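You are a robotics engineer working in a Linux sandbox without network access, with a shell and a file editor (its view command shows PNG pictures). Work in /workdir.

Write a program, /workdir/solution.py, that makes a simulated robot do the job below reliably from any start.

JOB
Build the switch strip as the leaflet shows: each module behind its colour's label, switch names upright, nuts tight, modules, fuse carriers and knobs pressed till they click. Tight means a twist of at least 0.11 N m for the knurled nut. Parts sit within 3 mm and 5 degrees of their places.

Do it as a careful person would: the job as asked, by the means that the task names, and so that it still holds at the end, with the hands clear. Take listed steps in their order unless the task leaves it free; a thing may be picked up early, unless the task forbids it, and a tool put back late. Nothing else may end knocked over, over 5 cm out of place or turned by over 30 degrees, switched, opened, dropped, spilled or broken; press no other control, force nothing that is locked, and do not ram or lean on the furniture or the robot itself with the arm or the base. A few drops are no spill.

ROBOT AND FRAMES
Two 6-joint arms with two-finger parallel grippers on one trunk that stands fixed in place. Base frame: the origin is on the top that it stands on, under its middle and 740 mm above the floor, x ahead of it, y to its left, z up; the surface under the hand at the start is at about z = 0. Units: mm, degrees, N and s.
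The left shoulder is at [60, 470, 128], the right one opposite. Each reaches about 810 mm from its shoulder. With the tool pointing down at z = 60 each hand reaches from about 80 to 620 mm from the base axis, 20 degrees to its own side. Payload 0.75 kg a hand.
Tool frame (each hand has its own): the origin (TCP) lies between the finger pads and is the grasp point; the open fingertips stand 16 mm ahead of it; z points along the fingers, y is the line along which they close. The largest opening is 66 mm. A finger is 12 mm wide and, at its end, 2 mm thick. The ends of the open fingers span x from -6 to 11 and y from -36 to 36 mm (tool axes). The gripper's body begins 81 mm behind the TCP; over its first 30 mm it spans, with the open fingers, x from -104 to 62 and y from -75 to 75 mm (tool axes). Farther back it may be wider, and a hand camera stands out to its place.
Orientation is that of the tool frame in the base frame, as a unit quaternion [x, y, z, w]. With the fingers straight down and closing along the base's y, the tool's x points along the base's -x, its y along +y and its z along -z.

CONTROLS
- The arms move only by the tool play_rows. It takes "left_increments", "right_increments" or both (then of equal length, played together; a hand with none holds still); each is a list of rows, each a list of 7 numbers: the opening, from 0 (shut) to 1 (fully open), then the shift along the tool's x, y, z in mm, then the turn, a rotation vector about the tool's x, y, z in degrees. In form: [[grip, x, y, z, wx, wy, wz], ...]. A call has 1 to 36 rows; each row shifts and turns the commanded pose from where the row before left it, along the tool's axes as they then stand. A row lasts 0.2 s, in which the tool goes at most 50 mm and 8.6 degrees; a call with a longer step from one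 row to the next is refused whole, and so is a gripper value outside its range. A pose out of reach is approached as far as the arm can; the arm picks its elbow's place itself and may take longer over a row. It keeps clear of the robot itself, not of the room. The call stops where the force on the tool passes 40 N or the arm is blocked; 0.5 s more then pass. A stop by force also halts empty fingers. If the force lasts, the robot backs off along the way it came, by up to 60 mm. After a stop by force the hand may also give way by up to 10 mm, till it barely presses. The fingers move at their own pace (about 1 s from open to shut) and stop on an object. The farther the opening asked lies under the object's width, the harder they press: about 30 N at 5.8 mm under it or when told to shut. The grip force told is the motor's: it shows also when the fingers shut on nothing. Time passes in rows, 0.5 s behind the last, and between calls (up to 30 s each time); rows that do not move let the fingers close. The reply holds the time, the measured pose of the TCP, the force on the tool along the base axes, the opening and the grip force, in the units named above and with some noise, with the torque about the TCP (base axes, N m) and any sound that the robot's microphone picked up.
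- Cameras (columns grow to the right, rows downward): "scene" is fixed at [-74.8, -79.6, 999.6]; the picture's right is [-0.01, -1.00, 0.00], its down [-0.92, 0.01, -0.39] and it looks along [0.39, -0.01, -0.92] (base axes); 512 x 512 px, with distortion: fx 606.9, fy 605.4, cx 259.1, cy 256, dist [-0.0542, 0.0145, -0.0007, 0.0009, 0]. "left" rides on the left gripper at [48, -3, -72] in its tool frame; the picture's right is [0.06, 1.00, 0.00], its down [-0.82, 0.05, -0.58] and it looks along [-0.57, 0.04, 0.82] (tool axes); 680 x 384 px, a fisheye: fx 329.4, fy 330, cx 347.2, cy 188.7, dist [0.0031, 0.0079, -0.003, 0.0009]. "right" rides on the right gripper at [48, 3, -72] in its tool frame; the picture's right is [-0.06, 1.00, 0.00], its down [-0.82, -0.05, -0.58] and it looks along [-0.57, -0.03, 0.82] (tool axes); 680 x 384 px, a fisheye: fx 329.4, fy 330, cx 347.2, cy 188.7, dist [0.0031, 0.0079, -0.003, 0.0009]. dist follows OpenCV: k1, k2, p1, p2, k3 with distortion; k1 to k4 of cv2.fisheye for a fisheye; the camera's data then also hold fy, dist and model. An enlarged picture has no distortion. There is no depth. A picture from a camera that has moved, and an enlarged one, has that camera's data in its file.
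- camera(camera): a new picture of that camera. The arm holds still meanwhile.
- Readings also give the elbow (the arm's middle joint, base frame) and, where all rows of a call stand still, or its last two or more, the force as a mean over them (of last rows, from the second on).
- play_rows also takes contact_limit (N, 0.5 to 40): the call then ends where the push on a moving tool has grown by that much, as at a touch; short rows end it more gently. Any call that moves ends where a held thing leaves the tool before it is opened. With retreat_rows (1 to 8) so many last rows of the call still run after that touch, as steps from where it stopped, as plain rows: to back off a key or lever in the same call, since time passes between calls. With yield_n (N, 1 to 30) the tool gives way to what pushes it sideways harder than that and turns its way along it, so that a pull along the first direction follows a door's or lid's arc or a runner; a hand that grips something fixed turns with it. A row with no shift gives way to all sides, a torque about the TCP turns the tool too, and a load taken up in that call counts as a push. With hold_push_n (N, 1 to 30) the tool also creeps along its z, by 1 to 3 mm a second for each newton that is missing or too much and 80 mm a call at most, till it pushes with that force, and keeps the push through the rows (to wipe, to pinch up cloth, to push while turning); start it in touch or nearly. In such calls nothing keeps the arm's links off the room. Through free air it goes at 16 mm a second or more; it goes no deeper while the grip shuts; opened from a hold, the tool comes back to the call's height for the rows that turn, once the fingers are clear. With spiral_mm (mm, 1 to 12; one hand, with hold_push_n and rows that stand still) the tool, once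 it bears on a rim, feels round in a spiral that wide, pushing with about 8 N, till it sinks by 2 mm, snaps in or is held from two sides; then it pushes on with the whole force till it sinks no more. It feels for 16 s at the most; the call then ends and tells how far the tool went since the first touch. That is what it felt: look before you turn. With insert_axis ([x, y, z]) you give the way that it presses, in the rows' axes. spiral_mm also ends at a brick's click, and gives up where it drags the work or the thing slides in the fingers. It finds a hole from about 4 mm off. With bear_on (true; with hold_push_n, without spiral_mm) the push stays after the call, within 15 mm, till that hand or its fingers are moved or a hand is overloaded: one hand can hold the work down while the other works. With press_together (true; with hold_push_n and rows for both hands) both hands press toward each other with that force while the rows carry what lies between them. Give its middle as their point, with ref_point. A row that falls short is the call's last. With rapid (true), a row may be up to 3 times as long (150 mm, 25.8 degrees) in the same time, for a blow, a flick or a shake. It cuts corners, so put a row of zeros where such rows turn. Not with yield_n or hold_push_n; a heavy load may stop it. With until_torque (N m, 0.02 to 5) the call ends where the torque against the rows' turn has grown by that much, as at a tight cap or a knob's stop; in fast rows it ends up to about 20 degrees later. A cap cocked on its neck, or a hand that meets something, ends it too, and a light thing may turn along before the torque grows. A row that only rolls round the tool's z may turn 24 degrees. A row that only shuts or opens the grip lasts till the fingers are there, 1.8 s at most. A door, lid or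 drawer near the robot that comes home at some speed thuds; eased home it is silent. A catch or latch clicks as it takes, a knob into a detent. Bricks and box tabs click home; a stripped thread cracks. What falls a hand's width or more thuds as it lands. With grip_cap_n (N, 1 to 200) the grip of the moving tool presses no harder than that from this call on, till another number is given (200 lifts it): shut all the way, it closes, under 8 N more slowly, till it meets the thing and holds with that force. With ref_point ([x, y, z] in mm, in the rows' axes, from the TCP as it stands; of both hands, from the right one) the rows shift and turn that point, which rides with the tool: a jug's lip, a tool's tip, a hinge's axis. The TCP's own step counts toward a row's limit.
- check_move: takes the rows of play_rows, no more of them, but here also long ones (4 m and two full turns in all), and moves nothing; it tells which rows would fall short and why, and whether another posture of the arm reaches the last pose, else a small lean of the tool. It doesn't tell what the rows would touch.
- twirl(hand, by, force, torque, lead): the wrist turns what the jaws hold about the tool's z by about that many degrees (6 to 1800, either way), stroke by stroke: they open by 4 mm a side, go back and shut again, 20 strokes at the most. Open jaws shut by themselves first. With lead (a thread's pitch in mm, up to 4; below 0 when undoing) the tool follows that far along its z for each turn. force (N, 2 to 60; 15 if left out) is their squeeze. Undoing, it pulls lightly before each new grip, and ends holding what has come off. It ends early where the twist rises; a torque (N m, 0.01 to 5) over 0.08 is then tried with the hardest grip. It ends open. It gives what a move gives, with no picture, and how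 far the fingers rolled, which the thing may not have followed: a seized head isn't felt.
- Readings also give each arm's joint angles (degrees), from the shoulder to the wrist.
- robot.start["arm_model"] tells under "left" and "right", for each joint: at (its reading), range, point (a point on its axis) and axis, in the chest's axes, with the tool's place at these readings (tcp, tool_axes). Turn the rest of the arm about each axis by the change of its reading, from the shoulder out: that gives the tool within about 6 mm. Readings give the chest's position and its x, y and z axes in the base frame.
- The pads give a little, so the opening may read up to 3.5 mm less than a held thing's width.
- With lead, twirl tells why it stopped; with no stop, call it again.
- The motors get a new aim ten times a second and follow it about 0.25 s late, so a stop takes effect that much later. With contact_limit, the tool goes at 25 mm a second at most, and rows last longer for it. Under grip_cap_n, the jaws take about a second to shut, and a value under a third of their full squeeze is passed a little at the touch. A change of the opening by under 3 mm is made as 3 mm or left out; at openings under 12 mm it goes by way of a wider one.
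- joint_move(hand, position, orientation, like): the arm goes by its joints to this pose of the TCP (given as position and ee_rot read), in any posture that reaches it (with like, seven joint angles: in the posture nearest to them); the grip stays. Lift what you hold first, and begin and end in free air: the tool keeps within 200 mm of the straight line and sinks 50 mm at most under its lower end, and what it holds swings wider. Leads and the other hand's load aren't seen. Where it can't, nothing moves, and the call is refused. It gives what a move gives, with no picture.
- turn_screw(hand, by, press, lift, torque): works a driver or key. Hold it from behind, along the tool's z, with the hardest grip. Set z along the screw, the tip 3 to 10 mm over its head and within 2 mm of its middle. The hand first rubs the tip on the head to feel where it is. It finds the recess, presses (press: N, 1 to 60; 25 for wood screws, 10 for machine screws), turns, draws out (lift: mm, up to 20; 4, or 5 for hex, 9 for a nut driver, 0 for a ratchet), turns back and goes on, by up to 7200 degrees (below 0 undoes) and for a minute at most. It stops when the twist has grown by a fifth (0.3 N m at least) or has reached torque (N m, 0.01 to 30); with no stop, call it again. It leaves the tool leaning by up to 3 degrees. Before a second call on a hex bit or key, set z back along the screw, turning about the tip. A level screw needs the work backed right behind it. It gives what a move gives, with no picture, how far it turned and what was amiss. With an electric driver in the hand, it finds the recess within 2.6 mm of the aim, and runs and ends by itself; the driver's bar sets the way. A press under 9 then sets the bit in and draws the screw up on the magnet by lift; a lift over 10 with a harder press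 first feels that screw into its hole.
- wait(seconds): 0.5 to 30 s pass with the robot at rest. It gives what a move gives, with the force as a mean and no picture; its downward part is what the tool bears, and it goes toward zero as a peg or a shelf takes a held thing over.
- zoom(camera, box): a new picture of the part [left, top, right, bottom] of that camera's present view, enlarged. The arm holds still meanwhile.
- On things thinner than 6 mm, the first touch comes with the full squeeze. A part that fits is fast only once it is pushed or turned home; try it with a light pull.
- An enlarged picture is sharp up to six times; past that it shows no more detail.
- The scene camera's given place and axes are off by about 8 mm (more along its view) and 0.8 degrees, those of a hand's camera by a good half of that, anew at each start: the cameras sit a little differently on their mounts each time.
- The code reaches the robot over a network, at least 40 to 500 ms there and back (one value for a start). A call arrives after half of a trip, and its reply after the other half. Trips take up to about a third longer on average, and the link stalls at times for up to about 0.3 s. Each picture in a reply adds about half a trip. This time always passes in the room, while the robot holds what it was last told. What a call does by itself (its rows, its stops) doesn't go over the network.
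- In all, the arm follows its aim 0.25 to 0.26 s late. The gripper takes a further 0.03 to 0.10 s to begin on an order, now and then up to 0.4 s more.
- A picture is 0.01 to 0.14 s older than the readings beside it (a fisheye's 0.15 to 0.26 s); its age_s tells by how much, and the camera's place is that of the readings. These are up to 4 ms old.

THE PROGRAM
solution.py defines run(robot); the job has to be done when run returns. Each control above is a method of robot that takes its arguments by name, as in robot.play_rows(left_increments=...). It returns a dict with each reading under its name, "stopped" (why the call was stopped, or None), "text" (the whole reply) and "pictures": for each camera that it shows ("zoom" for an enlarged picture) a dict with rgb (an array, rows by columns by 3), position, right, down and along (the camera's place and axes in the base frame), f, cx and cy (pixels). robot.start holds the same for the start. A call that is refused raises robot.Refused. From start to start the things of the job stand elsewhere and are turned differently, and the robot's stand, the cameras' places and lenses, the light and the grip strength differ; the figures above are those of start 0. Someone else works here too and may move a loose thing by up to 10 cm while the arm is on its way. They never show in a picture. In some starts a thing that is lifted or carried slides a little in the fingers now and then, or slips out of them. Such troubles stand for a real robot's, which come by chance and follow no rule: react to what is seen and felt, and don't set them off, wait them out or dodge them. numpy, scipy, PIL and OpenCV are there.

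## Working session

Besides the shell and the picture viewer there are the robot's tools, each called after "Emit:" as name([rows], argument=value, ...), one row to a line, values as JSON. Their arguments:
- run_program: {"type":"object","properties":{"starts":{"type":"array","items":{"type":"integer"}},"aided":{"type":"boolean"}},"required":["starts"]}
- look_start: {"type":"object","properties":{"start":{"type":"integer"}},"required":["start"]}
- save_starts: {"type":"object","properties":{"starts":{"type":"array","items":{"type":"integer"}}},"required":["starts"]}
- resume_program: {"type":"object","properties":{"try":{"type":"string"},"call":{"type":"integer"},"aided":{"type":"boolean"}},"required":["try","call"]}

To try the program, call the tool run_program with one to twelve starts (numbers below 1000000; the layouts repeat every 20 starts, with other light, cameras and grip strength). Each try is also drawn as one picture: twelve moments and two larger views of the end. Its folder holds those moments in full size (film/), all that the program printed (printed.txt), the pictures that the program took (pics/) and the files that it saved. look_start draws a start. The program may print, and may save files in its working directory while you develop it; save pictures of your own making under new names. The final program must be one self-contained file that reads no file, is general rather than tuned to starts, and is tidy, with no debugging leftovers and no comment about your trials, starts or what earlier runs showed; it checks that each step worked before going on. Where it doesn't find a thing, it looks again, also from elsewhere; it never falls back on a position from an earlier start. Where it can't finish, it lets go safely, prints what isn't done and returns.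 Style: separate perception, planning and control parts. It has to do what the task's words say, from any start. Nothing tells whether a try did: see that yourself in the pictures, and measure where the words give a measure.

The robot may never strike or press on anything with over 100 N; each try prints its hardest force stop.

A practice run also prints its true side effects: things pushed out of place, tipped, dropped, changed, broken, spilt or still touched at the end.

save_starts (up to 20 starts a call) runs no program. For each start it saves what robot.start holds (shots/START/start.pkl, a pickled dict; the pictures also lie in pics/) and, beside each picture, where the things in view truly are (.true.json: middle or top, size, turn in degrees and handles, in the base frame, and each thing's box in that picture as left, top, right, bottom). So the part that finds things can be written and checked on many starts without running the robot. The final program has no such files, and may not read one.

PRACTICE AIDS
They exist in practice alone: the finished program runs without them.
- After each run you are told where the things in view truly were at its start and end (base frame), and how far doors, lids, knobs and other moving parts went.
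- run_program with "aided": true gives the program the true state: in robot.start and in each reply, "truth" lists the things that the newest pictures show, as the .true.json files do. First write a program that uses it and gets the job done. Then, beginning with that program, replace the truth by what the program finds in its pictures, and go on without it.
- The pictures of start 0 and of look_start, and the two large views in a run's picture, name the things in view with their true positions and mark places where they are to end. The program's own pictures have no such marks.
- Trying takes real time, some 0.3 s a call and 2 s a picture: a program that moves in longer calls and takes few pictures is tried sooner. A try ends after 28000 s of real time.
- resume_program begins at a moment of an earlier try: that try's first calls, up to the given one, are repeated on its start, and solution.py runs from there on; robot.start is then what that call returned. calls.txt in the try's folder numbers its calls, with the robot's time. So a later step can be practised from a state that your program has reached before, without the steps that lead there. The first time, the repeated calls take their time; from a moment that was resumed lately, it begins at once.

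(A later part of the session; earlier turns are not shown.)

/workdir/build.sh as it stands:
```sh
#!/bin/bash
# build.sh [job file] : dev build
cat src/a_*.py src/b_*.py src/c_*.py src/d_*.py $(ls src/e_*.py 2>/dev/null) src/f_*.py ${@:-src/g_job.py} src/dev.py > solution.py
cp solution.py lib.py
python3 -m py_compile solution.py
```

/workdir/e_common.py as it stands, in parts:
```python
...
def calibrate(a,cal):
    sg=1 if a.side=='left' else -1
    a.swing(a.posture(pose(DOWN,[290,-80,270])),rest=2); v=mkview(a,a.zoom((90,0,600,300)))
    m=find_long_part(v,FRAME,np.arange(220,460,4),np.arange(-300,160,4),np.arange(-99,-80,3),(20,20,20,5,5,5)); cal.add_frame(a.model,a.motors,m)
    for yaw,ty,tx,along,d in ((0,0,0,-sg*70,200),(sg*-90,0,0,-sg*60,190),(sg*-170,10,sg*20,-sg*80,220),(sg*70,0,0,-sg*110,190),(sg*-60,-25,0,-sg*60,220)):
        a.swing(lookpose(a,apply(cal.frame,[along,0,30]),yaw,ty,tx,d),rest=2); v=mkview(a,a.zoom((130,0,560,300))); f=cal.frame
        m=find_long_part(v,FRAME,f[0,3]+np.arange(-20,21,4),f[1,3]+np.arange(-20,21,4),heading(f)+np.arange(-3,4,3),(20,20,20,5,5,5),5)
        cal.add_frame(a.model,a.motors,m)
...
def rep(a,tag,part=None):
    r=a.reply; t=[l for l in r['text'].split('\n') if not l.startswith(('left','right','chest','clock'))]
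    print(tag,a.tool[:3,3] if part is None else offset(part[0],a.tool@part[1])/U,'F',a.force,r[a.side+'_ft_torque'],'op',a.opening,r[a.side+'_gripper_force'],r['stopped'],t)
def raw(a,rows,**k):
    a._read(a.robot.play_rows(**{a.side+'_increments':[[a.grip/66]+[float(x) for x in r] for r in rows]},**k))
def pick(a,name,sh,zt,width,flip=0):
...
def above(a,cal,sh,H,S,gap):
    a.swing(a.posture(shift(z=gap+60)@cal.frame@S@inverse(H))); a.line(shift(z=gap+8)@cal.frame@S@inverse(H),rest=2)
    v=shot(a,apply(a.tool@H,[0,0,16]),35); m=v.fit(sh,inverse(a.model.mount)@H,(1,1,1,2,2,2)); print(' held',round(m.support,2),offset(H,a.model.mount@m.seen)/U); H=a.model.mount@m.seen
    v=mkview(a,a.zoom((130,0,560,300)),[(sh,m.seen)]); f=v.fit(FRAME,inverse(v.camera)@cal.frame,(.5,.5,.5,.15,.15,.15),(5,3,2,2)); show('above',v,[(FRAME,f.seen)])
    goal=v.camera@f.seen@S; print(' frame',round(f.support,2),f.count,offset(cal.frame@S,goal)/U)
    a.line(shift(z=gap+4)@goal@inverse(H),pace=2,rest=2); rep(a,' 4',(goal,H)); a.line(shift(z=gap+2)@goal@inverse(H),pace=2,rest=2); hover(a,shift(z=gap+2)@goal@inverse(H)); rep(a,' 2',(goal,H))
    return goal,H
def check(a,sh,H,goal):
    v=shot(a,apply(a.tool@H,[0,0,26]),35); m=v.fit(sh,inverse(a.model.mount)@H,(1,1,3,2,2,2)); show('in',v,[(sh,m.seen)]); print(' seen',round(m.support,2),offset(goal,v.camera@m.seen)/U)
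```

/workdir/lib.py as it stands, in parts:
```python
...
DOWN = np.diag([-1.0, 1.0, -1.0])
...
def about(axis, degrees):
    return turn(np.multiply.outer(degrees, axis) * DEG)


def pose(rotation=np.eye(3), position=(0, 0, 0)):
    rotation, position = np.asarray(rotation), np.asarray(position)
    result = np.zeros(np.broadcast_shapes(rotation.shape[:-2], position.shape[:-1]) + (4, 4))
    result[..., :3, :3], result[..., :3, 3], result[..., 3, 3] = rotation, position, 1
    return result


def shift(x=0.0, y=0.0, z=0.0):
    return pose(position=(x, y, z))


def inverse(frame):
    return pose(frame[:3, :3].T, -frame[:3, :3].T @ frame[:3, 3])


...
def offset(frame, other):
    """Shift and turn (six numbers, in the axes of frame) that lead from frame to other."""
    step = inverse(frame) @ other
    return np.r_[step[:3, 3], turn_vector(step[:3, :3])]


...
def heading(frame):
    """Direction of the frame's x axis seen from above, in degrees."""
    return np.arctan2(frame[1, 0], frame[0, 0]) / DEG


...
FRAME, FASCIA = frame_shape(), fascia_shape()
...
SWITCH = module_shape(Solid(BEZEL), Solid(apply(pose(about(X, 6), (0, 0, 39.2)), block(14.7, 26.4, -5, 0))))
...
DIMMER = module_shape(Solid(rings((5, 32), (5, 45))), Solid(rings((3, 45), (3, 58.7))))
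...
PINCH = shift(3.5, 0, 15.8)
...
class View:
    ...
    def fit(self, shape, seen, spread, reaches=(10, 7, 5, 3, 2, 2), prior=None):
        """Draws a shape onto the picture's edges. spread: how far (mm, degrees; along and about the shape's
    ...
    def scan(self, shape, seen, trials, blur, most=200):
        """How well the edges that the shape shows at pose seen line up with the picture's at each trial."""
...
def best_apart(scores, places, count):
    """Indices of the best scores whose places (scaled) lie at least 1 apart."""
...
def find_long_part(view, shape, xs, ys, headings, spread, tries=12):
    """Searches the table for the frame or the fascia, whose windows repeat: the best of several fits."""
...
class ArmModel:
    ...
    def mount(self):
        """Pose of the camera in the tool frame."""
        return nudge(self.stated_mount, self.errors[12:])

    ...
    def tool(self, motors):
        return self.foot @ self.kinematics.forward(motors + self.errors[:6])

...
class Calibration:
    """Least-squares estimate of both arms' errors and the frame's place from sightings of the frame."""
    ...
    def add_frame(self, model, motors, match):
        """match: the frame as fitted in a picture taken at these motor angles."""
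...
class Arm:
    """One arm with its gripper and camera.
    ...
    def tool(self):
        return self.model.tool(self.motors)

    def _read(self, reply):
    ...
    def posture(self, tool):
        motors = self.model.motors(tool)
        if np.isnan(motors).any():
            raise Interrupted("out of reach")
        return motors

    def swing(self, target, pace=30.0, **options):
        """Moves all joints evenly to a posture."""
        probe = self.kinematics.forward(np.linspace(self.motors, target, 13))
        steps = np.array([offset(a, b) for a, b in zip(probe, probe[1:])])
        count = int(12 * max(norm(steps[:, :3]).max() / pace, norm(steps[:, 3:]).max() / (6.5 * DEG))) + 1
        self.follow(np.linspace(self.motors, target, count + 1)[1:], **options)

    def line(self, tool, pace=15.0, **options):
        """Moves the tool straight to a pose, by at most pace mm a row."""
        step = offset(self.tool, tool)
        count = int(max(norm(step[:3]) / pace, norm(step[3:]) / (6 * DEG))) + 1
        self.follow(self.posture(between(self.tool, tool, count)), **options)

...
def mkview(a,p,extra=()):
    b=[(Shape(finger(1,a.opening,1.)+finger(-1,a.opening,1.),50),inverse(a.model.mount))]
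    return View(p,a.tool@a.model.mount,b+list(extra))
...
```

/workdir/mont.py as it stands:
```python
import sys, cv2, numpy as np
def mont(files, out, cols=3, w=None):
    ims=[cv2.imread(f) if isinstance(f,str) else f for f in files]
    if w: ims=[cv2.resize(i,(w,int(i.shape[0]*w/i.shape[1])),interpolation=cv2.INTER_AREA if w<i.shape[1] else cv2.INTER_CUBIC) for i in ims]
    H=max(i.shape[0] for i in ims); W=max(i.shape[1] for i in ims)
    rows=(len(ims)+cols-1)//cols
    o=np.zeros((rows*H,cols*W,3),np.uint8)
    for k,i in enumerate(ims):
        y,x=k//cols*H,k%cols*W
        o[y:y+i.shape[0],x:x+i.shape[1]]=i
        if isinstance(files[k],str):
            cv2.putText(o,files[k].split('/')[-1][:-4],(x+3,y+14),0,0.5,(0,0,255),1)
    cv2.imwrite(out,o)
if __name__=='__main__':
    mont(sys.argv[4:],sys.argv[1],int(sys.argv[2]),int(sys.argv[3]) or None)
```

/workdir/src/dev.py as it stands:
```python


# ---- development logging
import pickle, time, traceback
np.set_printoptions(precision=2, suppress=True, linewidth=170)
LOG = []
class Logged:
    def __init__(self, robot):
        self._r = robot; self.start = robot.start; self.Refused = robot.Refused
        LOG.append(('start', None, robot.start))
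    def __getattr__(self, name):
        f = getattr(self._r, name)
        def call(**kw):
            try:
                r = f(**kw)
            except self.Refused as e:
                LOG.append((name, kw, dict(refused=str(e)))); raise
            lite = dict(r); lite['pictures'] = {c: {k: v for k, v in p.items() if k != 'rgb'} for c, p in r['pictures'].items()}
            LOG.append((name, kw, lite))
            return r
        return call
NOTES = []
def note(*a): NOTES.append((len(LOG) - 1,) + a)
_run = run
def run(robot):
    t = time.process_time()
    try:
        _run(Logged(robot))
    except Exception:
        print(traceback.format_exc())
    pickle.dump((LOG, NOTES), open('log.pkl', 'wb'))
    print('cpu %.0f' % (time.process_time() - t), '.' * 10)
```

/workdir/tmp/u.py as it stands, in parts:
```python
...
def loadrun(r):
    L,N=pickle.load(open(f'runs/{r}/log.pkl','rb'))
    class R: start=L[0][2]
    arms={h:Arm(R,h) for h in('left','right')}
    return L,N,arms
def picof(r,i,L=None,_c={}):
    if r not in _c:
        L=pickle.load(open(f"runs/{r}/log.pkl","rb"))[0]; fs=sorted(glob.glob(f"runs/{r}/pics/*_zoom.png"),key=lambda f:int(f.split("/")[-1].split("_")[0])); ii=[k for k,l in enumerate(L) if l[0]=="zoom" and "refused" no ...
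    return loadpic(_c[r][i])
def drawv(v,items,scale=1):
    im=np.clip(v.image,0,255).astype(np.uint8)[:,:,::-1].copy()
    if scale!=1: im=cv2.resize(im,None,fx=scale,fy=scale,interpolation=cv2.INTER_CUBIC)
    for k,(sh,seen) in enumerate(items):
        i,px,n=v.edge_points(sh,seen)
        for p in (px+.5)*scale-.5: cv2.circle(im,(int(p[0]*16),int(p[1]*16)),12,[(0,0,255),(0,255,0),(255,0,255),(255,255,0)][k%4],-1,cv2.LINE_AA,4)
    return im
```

Emit:
run_program(starts=[0], aided=true)

```text
start 0: the program ran to its end; ended at 120 s after 67 calls; force stops 0; side effects: strip hob switch is still touched; picture: runs/012_start0/film.png
truly, at the start (base frame, mm): brass fascia middle [446.0, -132.0, 7.0], turned -89.0 degrees; red switch module middle [432.0, -339.0, 20.0], turned -100.0 degrees; yellow switch module middle [363.0, 101.0, 20.0], turned -115.0 degrees; blue switch module middle [139.0, 102.0, 20.0], turned -93.0 degrees; green switch module middle [254.0, 78.0, 20.0], turned -85.0 degrees; white pilot lamp middle [327.0, -411.0, 12.0], turned 113.0 degrees; orange fuse holder middle [284.0, 201.0, 12.0], turned 50.0 degrees; brown fuse holder middle [206.0, -229.0, 12.0], turned -44.0 degrees; black dimmer module middle [138.0, -285.0, 30.0], turned -119.0 degrees; teal dimmer module middle [415.0, 177.0, 12.0], turned -7.0 degrees; orange fuse carrier middle [311.0, -299.0, 14.0], turned -55.0 degrees; brown fuse carrier middle [298.0, -228.0, 14.0], turned -125.0 degrees; knurled nut middle [287.0, -6.0, 5.0], turned -113.0 degrees; knurled nut middle [293.0, -75.0, 5.0], turned -108.0 degrees; dimmer knob middle [292.0, -156.0, 9.0], turned -111.0 degrees; dimmer knob middle [231.0, 2.0, 9.0], turned -82.0 degrees
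truly, at the end (base frame, mm): brass fascia middle [446.0, -132.0, 7.0], turned -89.0 degrees; red switch module middle [350.0, -16.0, 33.0], turned -90.0 degrees; yellow switch module middle [363.0, 101.0, 20.0], turned -115.0 degrees; blue switch module middle [139.0, 102.0, 20.0], turned -93.0 degrees; green switch module middle [254.0, 78.0, 20.0], turned -85.0 degrees; orange fuse holder middle [284.0, 201.0, 12.0], turned 50.0 degrees; brown fuse holder middle [206.0, -229.0, 12.0], turned -44.0 degrees; black dimmer module middle [138.0, -285.0, 30.0], turned -119.0 degrees; teal dimmer module middle [415.0, 177.0, 12.0], turned -7.0 degrees; orange fuse carrier middle [311.0, -299.0, 14.0], turned -55.0 degrees; brown fuse carrier middle [298.0, -228.0, 14.0], turned -125.0 degrees; knurled nut middle [287.0, -6.0, 5.0], turned -113.0 degrees; knurled nut middle [293.0, -75.0, 5.0], turned -108.0 degrees; dimmer knob middle [292.0, -156.0, 9.0], turned -111.0 degrees; dimmer knob middle [231.0, 2.0, 9.0], turned -82.0 degrees; leaflet middle [608.0, -76.0, 133.0], turned -86.0 degrees
one []
d7 [-2.22  0.7   9.44  0.61  0.92 -0.05] F [-1.9 -4.7 23.8] [-0.59, 0.35, 0.08] op 39.0 30.0 None []
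d8 [-2.72  0.84  8.33  0.67  1.03 -0.03] F [-2.8 -4.5 23.8] [-0.61, 0.37, 0.08] op 39.0 29.5 None []
d9 [-2.78  0.86  7.72  0.7   1.07 -0.03] F [-2.9 -4.2 23.8] [-0.57, 0.41, 0.12] op 39.0 29.3 None []
d10 [-3.74  1.01  5.56  0.85  1.29  0.03] F [-1.3 -3.  24.8] [-0.53, 0.42, 0.1] op 39.0 30.2 None []
d11 [-3.73  1.01  5.46  0.84  1.28  0.03] F [-2.5 -5.  25.9] [-0.63, 0.45, 0.09] op 39.0 29.9 None []
u0 [-3.73  1.01  5.46  0.84  1.28  0.03] F [-3.4 -5.8 23.9] [-0.57, 0.41, 0.09] op 39.0 29.7 None []
u1 [-3.73  0.91  5.46  0.84  1.27  0.03] F [-4.4 -8.7 23.3] [-0.41, 0.27, 0.06] op 39.0 29.3 None []
u2 [-3.63  0.91  5.46  0.83  1.26  0.03] F [ -8.6 -14.5  19.8] [-0.23, 0.14, 0.06] op 39.0 30.2 None []
u3 [-3.73  0.91  5.46  0.84  1.27  0.03] F [-2.8 -3.8 20.3] [-0.18, 0.14, 0.05] op 39.0 29.7 None []
u4 [-3.73  0.91  5.46  0.84  1.27  0.03] F [-4.  -6.8 16.8] [-0.11, 0.13, 0.06] op 39.0 29.2 None []
u5 [-3.73  0.81  5.46  0.83  1.27  0.04] F [-5.  -7.7 14.6] [-0.09, 0.07, 0.08] op 39.0 30.3 None []
u6 [-3.62  0.76  5.52  0.74  1.12  0.04] F [-5.3 -9.  11.8] [0.06, 0.0, 0.02] op 39.0 30.5 None []
u7 [-3.62  0.76  5.52  0.74  1.12  0.04] F [-3.5 -6.7  9.3] [0.0, 0.01, 0.07] op 39.0 30.2 None []
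u8 [-3.58  0.73  5.54  0.71  1.07  0.04] F [-4.4 -8.   7. ] [0.19, -0.11, 0.04] op 39.0 30.2 None []
u9 [-3.44  0.76  5.58  0.69  0.87  0.08] F [-5.3 -8.7  6.3] [0.19, -0.13, 0.04] op 39.0 29.8 None []
u10 [-3.45  0.71  5.6   0.65  0.8   0.08] F [-4.8 -7.5  4.5] [0.19, -0.14, 0.08] op 39.0 29.6 None []
u11 [-3.42  0.7   5.6   0.61  0.74  0.08] F [-4.9 -7.6  2.4] [0.31, -0.16, 0.01] op 39.0 30.3 None []
u12 [-3.38  0.68  5.62  0.59  0.7   0.08] F [-3.9 -8.   1.6] [0.35, -0.23, 0.03] op 39.0 30.1 None []
u13 [-3.38  0.58  5.62  0.58  0.69  0.09] F [-2.8 -3.9 -0.9] [0.41, -0.24, 0.01] op 39.0 29.9 None []
u14 [-3.38  0.58  5.62  0.58  0.69  0.09] F [-3.3 -5.7 -2. ] [0.46, -0.23, 0.03] op 39.0 30.0 None []
u15 [-3.08  0.47  5.69  0.43  0.44  0.07] F [-3.7 -6.7 -3.6] [0.54, -0.22, 0.08] op 39.0 29.8 None []
u16 [-3.1   0.49  5.8   0.43  0.43  0.07] F [-0.7 -1.6 -5. ] [0.52, -0.21, 0.02] op 39.0 29.4 None []
u17 [-2.74  0.36  5.91  0.39  0.36  0.07] F [-2.1 -4.6 -7.6] [0.59, -0.28, 0.01] op 39.0 30.0 None []
[{'name': 'red switch module', 'centre': [350.0, -16.0, 33.0], 'size': [24.0, 40.0, 41.0], 'yaw': -90.0, 'tilt': 1, 'foot_top_z': [12.0, 54.0]}]
cpu 2 ..........
```

```bash
cd /workdir && cat runs/012_start0/printed.txt | cut -c1-200 | head -30; ls runs/012_start0
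```

```text
red switch module 0.66 [ 424.11 -345.67   -0.39] -100.90024767370153 [432.0, -339.0, 20.0] -100.0
  hover 0 [ 0.26 -0.49 -0.66  0.01 -0.21  0.02]
at [-0.16 -0.49 -0.66 -0.01 -0.21  0.02] F [-0.3 -0.9  2.6] [0.04, 0.05, -0.12] op 56.0 0.0 None []
shut [-0.75 -0.89 -0.89 -0.07 -0.08  0.65] F [1.6 0.2 5.7] [-0.21, 0.08, -0.06] op 39.0 30.3 None []
up [ 423.62 -341.11  132.95] F [ 2.5 -0.2 -3.7] [-0.07, 0.1, -0.03] op 39.0 30.2 None []
 held 0.46 [-0.83 -1.03 -1.14 -1.28  0.34  0.73] [-0.09 -0.14 -0.25 -1.21  0.43  0.08]
 held 0.27 [-0.51  0.27  0.26  1.36  0.67 -0.29]
 frame 0.96 245 [-0.03 -0.14  0.   -0.01 -0.05  0.04]
 4 [ 0.09  0.1  25.86 -0.1   0.08 -0.27] F [-6.4 -8.4 -0.8] [0.0, -0.04, -0.11] op 39.0 29.5 None []
  hover 5 [-0.32  0.06  4.99 -0.01  0.67 -0.08]
 2 [ 0.61 -0.21 23.67 -0.35  0.07 -0.09] F [ -7.9 -13.   -2.3] [0.08, -0.09, 0.07] op 39.0 29.7 None []
z3 [-1.21  0.22 11.27  0.29  0.38  0.03] F [ 4.   5.4 14.2] [-0.34, 0.25, 0.09] op 39.0 29.6 None []
d0 [-1.24  0.23 11.18  0.32  0.43  0.03] F [ 2.7  4.6 15.1] [-0.39, 0.29, 0.07] op 39.0 30.1 None []
d1 [-1.28  0.26 11.15  0.35  0.48  0.03] F [-0.9 -3.3 14.3] [-0.29, 0.25, 0.1] op 39.0 29.5 None []
d2 [-1.43  0.28 11.04  0.37  0.52  0.04] F [ 1.3  0.6 17.2] [-0.45, 0.32, 0.07] op 39.0 29.9 None []
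d3 [-1.46  0.29 10.94  0.4   0.57 -0.06] F [ 0.5  0.4 18.9] [-0.5, 0.34, 0.08] op 39.0 30.0 None []
d4 [-1.52  0.32 10.82  0.46  0.66 -0.06] F [ 0.  -0.2 20.8] [-0.53, 0.38, 0.07] op 39.0 30.1 None []
d5 [-1.69  0.35 10.58  0.51  0.76 -0.05] F [-0.7 -1.8 22.4] [-0.59, 0.41, 0.05] op 39.0 30.0 None []
d6 [-2.11  0.6   9.85  0.59  0.88 -0.05] F [-0.9 -2.2 22.9] [-0.57, 0.39, 0.04] op 39.0 29.9 None []
d7 [-2.22  0.7   9.44  0.61  0.92 -0.05] F [-1.9 -4.7 23.8] [-0.59, 0.35, 0.08] op 39.0 30.0 None []
d8 [-2.72  0.84  8.33  0.67  1.03 -0.03] F [-2.8 -4.5 23.8] [-0.61, 0.37, 0.08] op 39.0 29.5 None []
d9 [-2.78  0.86  7.72  0.7   1.07 -0.03] F [-2.9 -4.2 23.8] [-0.57, 0.41, 0.12] op 39.0 29.3 None []
d10 [-3.74  1.01  5.56  0.85  1.29  0.03] F [-1.3 -3.  24.8] [-0.53, 0.42, 0.1] op 39.0 30.2 None []
d11 [-3.73  1.01  5.46  0.84  1.28  0.03] F [-2.5 -5.  25.9] [-0.63, 0.45, 0.09] op 39.0 29.9 None []
u0 [-3.73  1.01  5.46  0.84  1.28  0.03] F [-3.4 -5.8 23.9] [-0.57, 0.41, 0.09] op 39.0 29.7 None []
u1 [-3.73  0.91  5.46  0.84  1.27  0.03] F [-4.4 -8.7 23.3] [-0.41, 0.27, 0.06] op 39.0 29.3 None []
u2 [-3.63  0.91  5.46  0.83  1.26  0.03] F [ -8.6 -14.5  19.8] [-0.23, 0.14, 0.06] op 39.0 30.2 None []
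u3 [-3.73  0.91  5.46  0.84  1.27  0.03] F [-2.8 -3.8 20.3] [-0.18, 0.14, 0.05] op 39.0 29.7 None []
u4 [-3.73  0.91  5.46  0.84  1.27  0.03] F [-4.  -6.8 16.8] [-0.11, 0.13, 0.06] op 39.0 29.2 None []
u5 [-3.73  0.81  5.46  0.83  1.27  0.04] F [-5.  -7.7 14.6] [-0.09, 0.07, 0.08] op 39.0 30.3 None []
calls.txt
film
film.png
log.pkl
o019_loc.jpg
o025_held.jpg
o029_above.jpg
pics
printed.txt
solution.py
```

```bash
cd /workdir && cat > e5.py <<'E'
def run(robot):
    arms={h:Arm(robot,h) for h in('left','right')}; cal=Calibration([a.model for a in arms.values()])
    a=arms['left']; a.swing(a.posture(pose(DOWN,[300,480,250]))); a=arms['right']; calibrate(a,cal)
    a.swing(a.posture(pose(DOWN,[300,-250,150])))
    H=pick(a,'red switch module',SWITCH,25,40,180)
    for x in (-56,-84):
        goal,H=above(a,cal,SWITCH,H,shift(x,0,8),22)
        for n in (4,8,14,20,26,30,30):
            raw(a,[[0]*6]*10,hold_push_n=n); rep(a,f'push{n}',(goal,H))
        check(a,SWITCH,H,goal)
        print([t for t in a.reply['truth'] if 'red' in t['name']])
        for k in range(12):
            raw(a,[[0,0,-4,0,0,0],[0]*6,[0]*6]); rep(a,f'u{k}',(goal,H))
            if offset(goal,a.tool@H)[2]>12 or a.force[2]<-16: break
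        if x==-56: a.lead=a.lead*0; a.line(shift(z=50)@a.tool)
E
./build.sh e_common.py e5.py
```

```text
(no output)
```

Emit:
run_program(starts=[0], aided=true)

```text
start 0: the program ran to its end; ended at 154 s after 80 calls; force stops 1, the hardest at 40 N; side effects: strip hob switch is still touched; picture: runs/013_start0/film.png
truly, at the start (base frame, mm): brass fascia middle [446.0, -132.0, 7.0], turned -89.0 degrees; red switch module middle [432.0, -339.0, 20.0], turned -100.0 degrees; yellow switch module middle [363.0, 101.0, 20.0], turned -115.0 degrees; blue switch module middle [139.0, 102.0, 20.0], turned -93.0 degrees; green switch module middle [254.0, 78.0, 20.0], turned -85.0 degrees; white pilot lamp middle [327.0, -411.0, 12.0], turned 113.0 degrees; orange fuse holder middle [284.0, 201.0, 12.0], turned 50.0 degrees; brown fuse holder middle [206.0, -229.0, 12.0], turned -44.0 degrees; black dimmer module middle [138.0, -285.0, 30.0], turned -119.0 degrees; teal dimmer module middle [415.0, 177.0, 12.0], turned -7.0 degrees; orange fuse carrier middle [311.0, -299.0, 14.0], turned -55.0 degrees; brown fuse carrier middle [298.0, -228.0, 14.0], turned -125.0 degrees; knurled nut middle [287.0, -6.0, 5.0], turned -113.0 degrees; knurled nut middle [293.0, -75.0, 5.0], turned -108.0 degrees; dimmer knob middle [292.0, -156.0, 9.0], turned -111.0 degrees; dimmer knob middle [231.0, 2.0, 9.0], turned -82.0 degrees
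truly, at the end (base frame, mm): brass fascia middle [446.0, -132.0, 7.0], turned -89.0 degrees; red switch module middle [350.0, -21.0, 46.0], turned 102.0 degrees; yellow switch module middle [363.0, 101.0, 20.0], turned -115.0 degrees; blue switch module middle [139.0, 102.0, 20.0], turned -93.0 degrees; green switch module middle [254.0, 78.0, 20.0], turned -85.0 degrees; orange fuse holder middle [284.0, 201.0, 12.0], turned 50.0 degrees; brown fuse holder middle [206.0, -229.0, 12.0], turned -44.0 degrees; black dimmer module middle [138.0, -285.0, 30.0], turned -119.0 degrees; teal dimmer module middle [415.0, 177.0, 12.0], turned -7.0 degrees; orange fuse carrier middle [311.0, -299.0, 14.0], turned -55.0 degrees; brown fuse carrier middle [298.0, -228.0, 14.0], turned -125.0 degrees; knurled nut middle [287.0, -6.0, 5.0], turned -113.0 degrees; knurled nut middle [293.0, -75.0, 5.0], turned -108.0 degrees; dimmer knob middle [292.0, -156.0, 9.0], turned -111.0 degrees; dimmer knob middle [231.0, 2.0, 9.0], turned -82.0 degrees; leaflet middle [608.0, -76.0, 133.0], turned -86.0 degrees
the hardest at 40 N']
push20 [-6.83  4.15 -1.58  1.33  2.51 -0.03] F [-2.9 -4.3 21.1] [-0.64, 0.27, 0.14] op 39.0 29.7 None ['stops so far: 1, the hardest at 40 N']
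push26 [-6.95  4.3  -1.72  1.38  2.66 -0.15] F [-3.4 -6.8 29.4] [-0.82, 0.41, 0.16] op 39.0 29.6 None ['stops so far: 1, the hardest at 40 N']
push30 [-7.17  4.11 -2.31  1.42  2.75 -0.12] F [-3.2 -7.1 33.9] [-1.01, 0.32, 0.06] op 39.0 29.7 None ['stops so far: 1, the hardest at 40 N']
push30 [-7.33  4.14 -2.32  1.45  2.8  -0.12] F [-4.5 -8.5 32.5] [-0.87, 0.18, 0.01] op 38.8 29.6 None ['stops so far: 1, the hardest at 40 N']
 seen 0.09 [-7.97  4.18 -2.28  1.51  3.73  0.53]
[{'name': 'red switch module', 'centre': [353.0, -15.0, 42.0], 'size': [24.0, 40.0, 41.0], 'yaw': 124.0, 'tilt': 94, 'foot_top_z': [28.0, 56.0]}]
u0 [-7.24  4.14 -2.23  1.47  2.77 -0.1 ] F [ -6.  -11.7  29. ] [-0.51, -0.11, -0.02] op 38.8 29.4 None ['stops so far: 1, the hardest at 40 N']
u1 [-7.24  4.05 -2.23  1.46  2.77 -0.09] F [ -7.1 -13.4  24.7] [-0.4, -0.18, 0.02] op 38.8 29.4 None ['stops so far: 1, the hardest at 40 N']
u2 [-7.35  4.05 -2.13  1.47  2.79 -0.09] F [ -5.9 -10.3  20.6] [-0.41, -0.04, 0.04] op 38.8 29.7 None ['stops so far: 1, the hardest at 40 N']
u3 [-7.29  4.02 -2.11  1.46  2.75 -0.09] F [-4.1 -7.1 17.1] [-0.39, -0.16, 0.04] op 38.8 29.5 None ['stops so far: 1, the hardest at 40 N']
u4 [-7.3   3.93 -2.02  1.45  2.75 -0.08] F [ -7.  -11.6  10.8] [-0.18, -0.23, 0.06] op 38.8 29.2 None ['stops so far: 1, the hardest at 40 N']
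u5 [-7.23  3.9  -1.9   1.39  2.65 -0.09] F [ -5.4 -11.    6.5] [0.0, -0.23, 0.06] op 38.8 29.3 None ['stops so far: 1, the hardest at 40 N']
u6 [-6.98  3.68 -1.79  1.35  2.59 -0.09] F [-4.1 -6.4  2.8] [0.09, -0.28, 0.1] op 39.0 29.6 None ['stops so far: 1, the hardest at 40 N']
u7 [-4.01  1.83 -1.51  0.89  1.81 -0.1 ] F [ -4.9 -11.3   1.5] [0.13, -0.14, 0.14] op 38.8 29.2 None ['stops so far: 1, the hardest at 40 N']
u8 [-2.65  1.12 -1.03  0.69  1.46 -0.12] F [ -6.  -11.4  -0.8] [0.11, -0.11, 0.09] op 38.8 29.4 None ['stops so far: 1, the hardest at 40 N']
u9 [-2.38  0.99 -0.73  0.63  1.36 -0.12] F [-1.8 -5.2 -2.3] [0.17, -0.11, 0.06] op 38.8 29.6 None ['stops so far: 1, the hardest at 40 N']
u10 [ 0.54 -0.74 -0.15  0.21  0.65 -0.14] F [-3.5 -6.7 -3.7] [0.05, -0.14, 0.11] op 38.8 29.6 None ['stops so far: 1, the hardest at 40 N']
u11 [ 0.21 -0.63  2.66  0.18  0.61 -0.15] F [-1.7 -3.5 -3.9] [0.07, -0.12, 0.05] op 38.8 29.2 None ['stops so far: 1, the hardest at 40 N']
cpu 3 ..........
```

```bash
cd /workdir && cat runs/013_start0/printed.txt | cut -c1-200 | head -40
```

```text
red switch module 0.63 [ 423.24 -345.33   -0.36] -100.93460000402104 [432.0, -339.0, 20.0] -100.0
  hover 0 [-0.79 -0.03 -0.94 -0.06  0.05 -0.04]
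at [ 0.76 -0.01 -0.94  0.06  0.05 -0.04] F [0.9 1.1 3.9] [0.03, 0.09, -0.14] op 56.0 0.0 None []
shut [ 1.26  0.26 -0.91  0.14 -0.09  0.08] F [0.7 1.3 3.3] [0.11, 0.05, -0.13] op 39.0 29.5 None []
up [ 423.51 -342.29  132.6 ] F [ 0.3 -1.3 -5.4] [0.02, -0.12, 0.02] op 39.0 30.2 None []
 held 0.31 [ 0.79 -0.4   0.65 -0.37 -0.54  0.04] [-0.47 -0.65  1.57 -0.51 -0.44 -0.04]
 held 0.3 [ 0.01 -0.02 -0.03 -0.01  0.02  0.02]
 frame 0.95 289 [ 0.08 -0.24 -0.   -0.01 -0.1   0.04]
 4 [ 0.9   1.06 25.54  0.1   0.07 -0.09] F [ 8.7 11.6  0.9] [-0.18, 0.03, 0.13] op 39.0 29.5 None []
  hover 5 [-0.94 -0.84 -0.51  0.33 -0.09 -0.4 ]
 2 [ 0.37 -0.45 24.78 -0.29 -0.01 -0.41] F [ -7.  -11.6  -1.2] [-0.02, -0.04, 0.1] op 39.0 30.1 None []
push4 [-0.56  0.49 24.45 -0.05  0.18 -0.37] F [-2.7 -5.4  5.7] [-0.09, -0.05, 0.21] op 39.0 29.9 None []
push8 [-0.56  0.49 24.45 -0.05  0.18 -0.37] F [-0.7 -3.4  9.7] [-0.29, 0.1, 0.2] op 39.0 30.1 None []
push14 [-1.37  0.75 24.31  0.04  0.34 -0.35] F [-0.5 -2.6 16.3] [-0.61, 0.33, 0.24] op 39.0 30.1 None []
push20 [-5.1   0.92 24.02  0.44  1.17 -0.22] F [-3.7 -5.8 21. ] [-0.71, 0.39, 0.21] op 39.0 29.7 None []
push26 [-12.53   1.31  23.35   1.23   2.58   0.13] F [-2.8 -4.8 27.5] [-0.78, 0.42, 0.23] op 39.0 30.4 None []
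push30 [-25.66   1.59  17.16   2.07   4.83   0.5 ] F [-0.5  0.8 26.4] [-0.55, 0.36, 0.15] op 39.2 29.9 None []
push30 [-26.73  -0.07   0.08   1.62   4.3    0.53] F [0.1 0.2 3.8] [-0.04, 0.13, 0.04] op 39.0 29.3 stopped in row 6 (right hand): the force on the tool passed its limit at 40 N (the readings are from
 seen 0.09 [-27.51  -0.22   0.79   0.97   5.34  -0.16]
[{'name': 'red switch module', 'centre': [349.0, -24.0, 43.0], 'size': [24.0, 40.0, 41.0], 'yaw': 175.0, 'tilt': 90, 'foot_top_z': [30.0, 56.0]}]
u0 [-26.74  -0.07   0.18   1.63   4.3    0.53] F [3.1 4.3 0.1] [-0.15, 0.08, 0.01] op 39.0 30.3 None ['stops so far: 1, the hardest at 40 N']
u1 [-24.55  -1.53   0.07   1.29   3.78   0.54] F [ 1.4  2.7 -3.7] [0.1, -0.02, -0.04] op 39.0 29.5 None ['stops so far: 1, the hardest at 40 N']
u2 [-22.57  -2.91  -0.04   0.98   3.29   0.55] F [-0.6  0.9 -4.8] [0.13, -0.07, -0.02] op 39.0 29.9 None ['stops so far: 1, the hardest at 40 N']
u3 [-22.08  -3.22   4.54   1.04   3.39   0.55] F [ 1.5  2.6 -4.4] [0.12, -0.05, -0.03] op 39.0 30.5 None ['stops so far: 1, the hardest at 40 N']
u4 [-20.68  -4.07   7.19   0.89   3.16   0.56] F [-0.6  0.1 -5. ] [0.13, -0.02, -0.02] op 39.0 29.9 None ['stops so far: 1, the hardest at 40 N']
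u5 [-20.65  -4.12  10.99   0.92   3.21   0.56] F [ 1.1  0.  -6. ] [0.15, -0.04, -0.02] op 39.0 30.0 None ['stops so far: 1, the hardest at 40 N']
u6 [-19.87  -4.7   13.98   0.89   3.17   0.57] F [ 0.1 -0.4 -5.2] [0.13, -0.01, 0.01] op 39.0 29.5 None ['stops so far: 1, the hardest at 40 N']
 held 0.1 [-0.98 -0.01  0.16 -0.18  1.62 -0.87]
 frame 0.72 242 [-0.26  0.01 -0.03  0.   -0.03 -0.  ]
 4 [ 0.1  -0.37 25.95 -0.21 -0.48  0.14] F [ -7.2 -12.8  -1.9] [0.15, -0.03, -0.1] op 39.0 30.0 None ['stops so far: 1, the hardest at 40 N']
  hover 2 [-0.1   0.3   0.96 -0.05  0.54 -0.26]
 2 [-0.13  0.31 24.97  0.05  0.55 -0.25] F [ 8.7 10.8 -0.7] [-0.05, 0.04, 0.09] op 39.0 29.6 None ['stops so far: 1, the hardest at 40 N']
push4 [-4.4   2.21 10.44  0.86  1.97 -0.12] F [1.9 0.6 3.5] [-0.1, 0.06, 0.1] op 39.0 29.9 None ['stops so far: 1, the hardest at 40 N']
push8 [-6.32  3.72 -1.06  1.09  2.34 -0.21] F [-0.5 -3.2  9.1] [-0.03, -0.05, 0.09] op 39.0 30.0 None ['stops so far: 1, the hardest at 40 N']
push14 [-6.34  3.83 -1.15  1.13  2.4  -0.21] F [-0.3 -0.8 16. ] [-0.29, 0.11, 0.12] op 39.0 30.3 None ['stops so far: 1, the hardest at 40 N']
push20 [-6.83  4.15 -1.58  1.33  2.51 -0.03] F [-2.9 -4.3 21.1] [-0.64, 0.27, 0.14] op 39.0 29.7 None ['stops so far: 1, the hardest at 40 N']
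push26 [-6.95  4.3  -1.72  1.38  2.66 -0.15] F [-3.4 -6.8 29.4] [-0.82, 0.41, 0.16] op 39.0 29.6 None ['stops so far: 1, the hardest at 40 N']
push30 [-7.17  4.11 -2.31  1.42  2.75 -0.12] F [-3.2 -7.1 33.9] [-1.01, 0.32, 0.06] op 39.0 29.7 None ['stops so far: 1, the hardest at 40 N']
push30 [-7.33  4.14 -2.32  1.45  2.8  -0.12] F [-4.5 -8.5 32.5] [-0.87, 0.18, 0.01] op 38.8 29.6 None ['stops so far: 1, the hardest at 40 N']
 seen 0.09 [-7.97  4.18 -2.28  1.51  3.73  0.53]
```

```bash
cd /workdir && ls runs/013_start0/*.jpg && python3 mont.py tmp/a.png 2 680 runs/013_start0/o0{19_loc,25_held}.jpg runs/012_start0/o025_held.jpg runs/011_start0/o056_held.jpg
```

```text
runs/013_start0/o019_loc.jpg
runs/013_start0/o025_held.jpg
runs/013_start0/o029_above.jpg
runs/013_start0/o045_in.jpg
runs/013_start0/o057_above.jpg
runs/013_start0/o069_in.jpg
```

View /workdir/tmp/a.png

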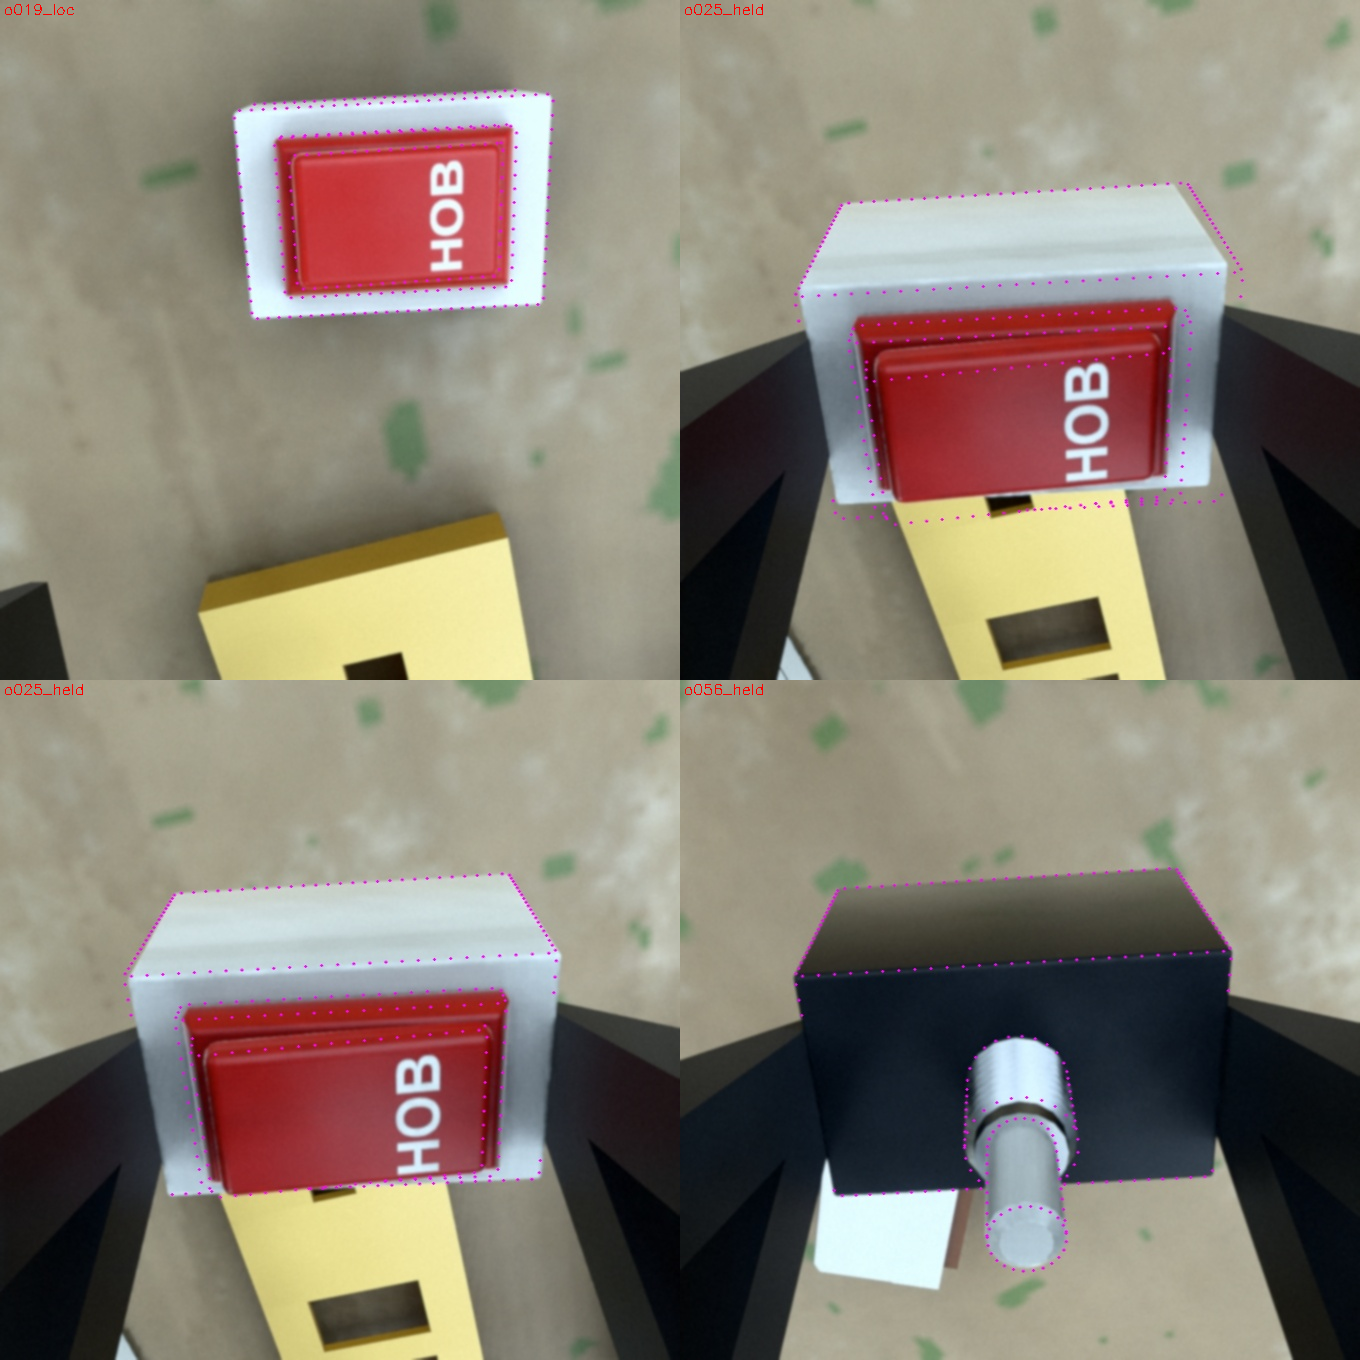

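```bash
cd /workdir && cat > tmp/h4.py <<'E'
from tmp.u import *
import time
out=[]
def inhand(v,sh,seen0,mount):
    H=mount@seen0
    c=np.array(list(itertools.product(np.arange(-3,3.1,.5),[-.7,0,.7],np.arange(-3,3.1,.75),[-3,0,3])))
    tr=inverse(mount)@PINCH@pose(about(Y,c[:,3]),c[:,:3])@inverse(PINCH)@H
    s=v.scan(sh,seen0,tr,2.5)
    ms=[v.fit(sh,tr[k],(2,2,2,3,3,3),(8,6,4,3,2,2)) for k in best_apart(s,c/(1,1,1.5,3),4)]
    return max(ms,key=lambda m:m.support),[round(m.support,2) for m in ms]
for r,i,sh in (('013_start0',25,SWITCH),('012_start0',25,SWITCH),('011_start0',25,SWITCH),('011_start0',56,DIMMER)):
    L,N,arms=loadrun(r); a=arms['right']; p=picof(r,i)
    # recover the mount by replaying the calibration
    cal=Calibration([x.model for x in arms.values()])
    zi=[k for k,l in enumerate(L) if l[0]=='zoom'][:6]
    for k in zi:
        a._read([l[2] for l in L[:k] if l[0]=='play_rows'][-1]); v=mkview(a,picof(r,k))
        if not cal.sightings: m=find_long_part(v,FRAME,np.arange(220,460,4),np.arange(-300,160,4),np.arange(-99,-80,3),(20,20,20,5,5,5))
        else: f=cal.frame; m=find_long_part(v,FRAME,f[0,3]+np.arange(-20,21,4),f[1,3]+np.arange(-20,21,4),heading(f)+np.arange(-3,4,3),(20,20,20,5,5,5),5)
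        cal.add_frame(a.model,a.motors,m)
    a._read([l[2] for l in L[:i] if l[0]=='play_rows'][-1]); v=mkview(a,p)
    G=pose(about(Z,180)@DOWN,[0,0,25])@inverse(PINCH); H=inverse(G)
    t=time.time(); m,s=inhand(v,sh,inverse(a.model.mount)@H,a.model.mount)
    print(r,s,offset(H,a.model.mount@m.seen)/U,time.time()-t, np.sqrt(np.diag(np.linalg.inv(m.information)))/U)
    out.append(drawv(v,[(sh,m.seen)]))
cv2.imwrite('tmp/a.png',np.vstack([np.hstack(out[:2]),np.hstack(out[2:])]))
E
python3 -m tmp.h4
```

```text
Traceback (most recent call last):
  File "/workdir/tmp/h4.py", line 12, in <module>
    L,N,arms=loadrun(r); a=arms['right']; p=picof(r,i)
                                            ~~~~~^^^^^
  File "/workdir/tmp/u.py", line 17, in picof
    return loadpic(_c[r][i])
                   ~~~~~^^^
KeyError: 25
```

View /workdir/tmp/a.png

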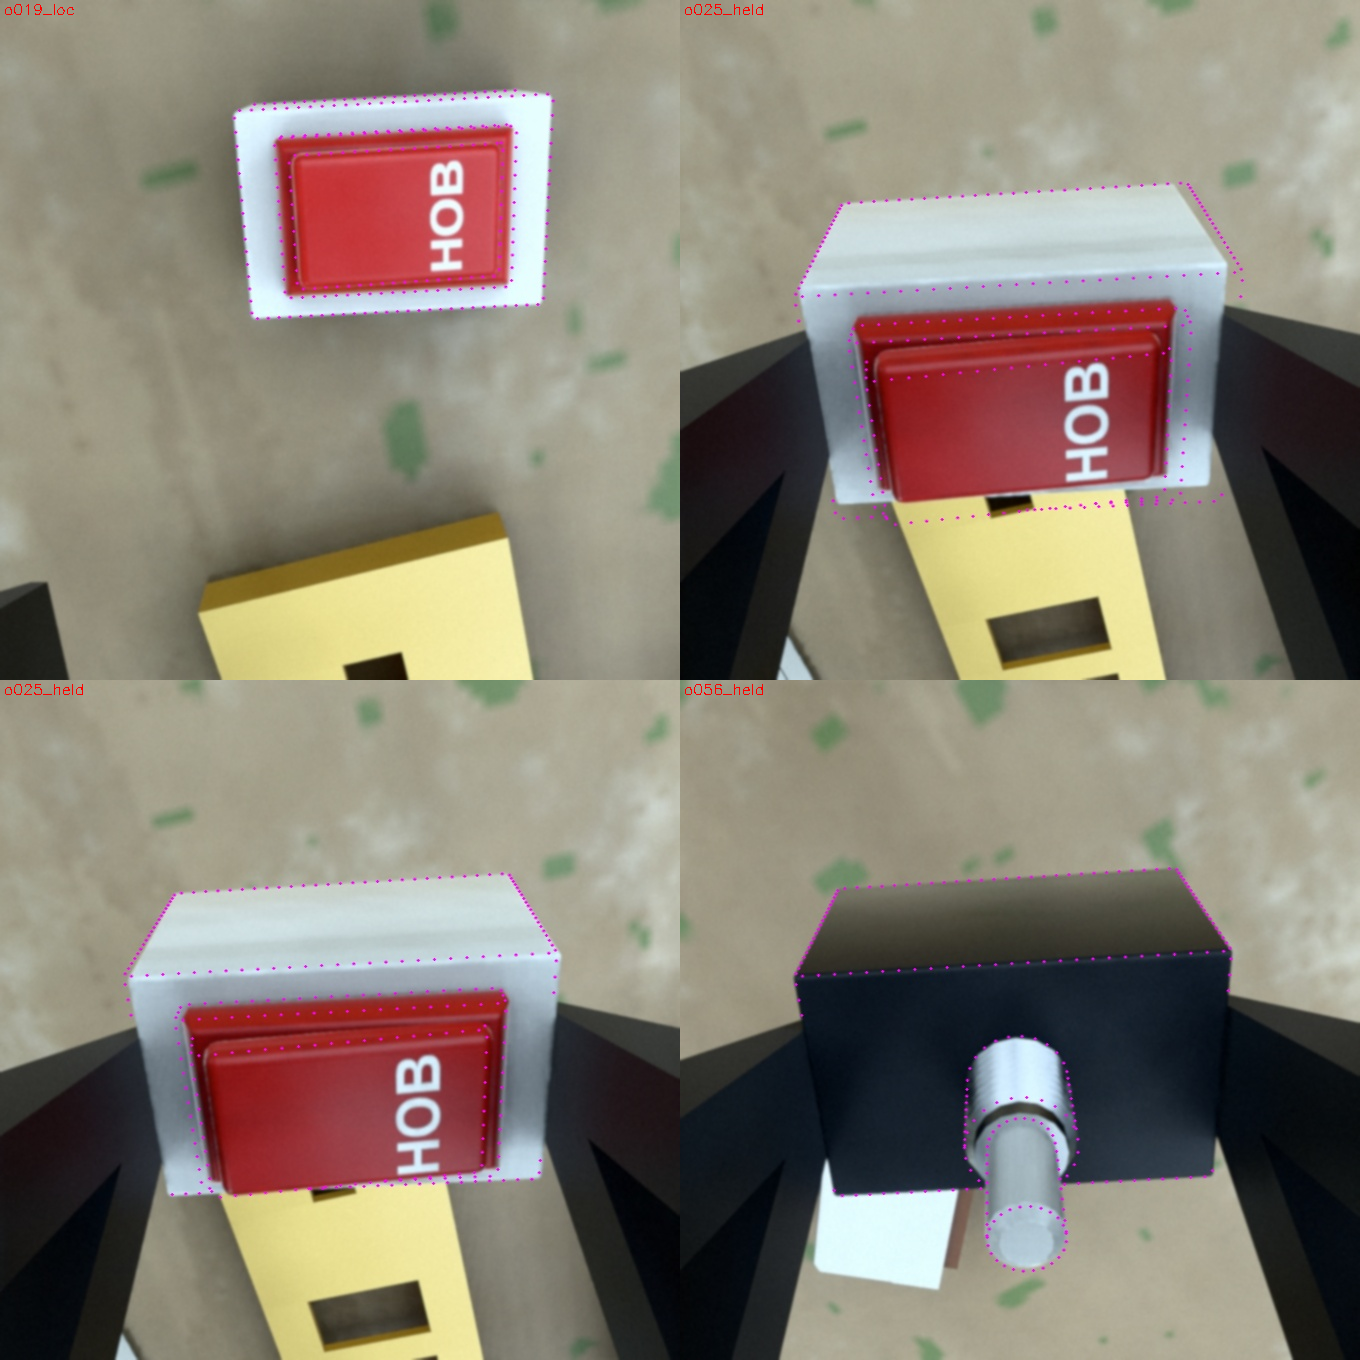

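```bash
cd /workdir && sed -i "s/p=picof(r,i)$/i-=1; p=picof(r,i)/" tmp/h4.py && python3 -m tmp.h4 && python3 -c "
import cv2; im=cv2.imread('tmp/a.png'); cv2.imwrite('tmp/b.png',np.vstack([im[150:560],im[830:1300]])) if (np:=__import__('numpy')) else 0"
```

```text
013_start0 [0.56, 0.38, 0.56, 0.56] [-1.61  0.17 -2.74  0.2   0.32 -0.23] 0.07862448692321777 [0.03 0.04 0.08 0.1  0.07 0.08]
012_start0 [0.53, 0.57, 0.38, 0.39] [-0.13 -0.03 -0.61 -0.27 -0.11 -0.12] 0.06875085830688477 [0.03 0.04 0.08 0.1  0.07 0.08]
011_start0 [0.57, 0.41, 0.51, 0.56] [-0.88 -0.06 -1.27 -0.21 -0.11 -0.16] 0.06891059875488281 [0.03 0.04 0.08 0.1  0.07 0.09]
011_start0 [0.67, 0.67, 0.5, 0.49] [-0.68  0.17 -0.65  0.27  0.01 -0.16] 0.08398628234863281 [0.03 0.03 0.07 0.05 0.05 0.07]
```

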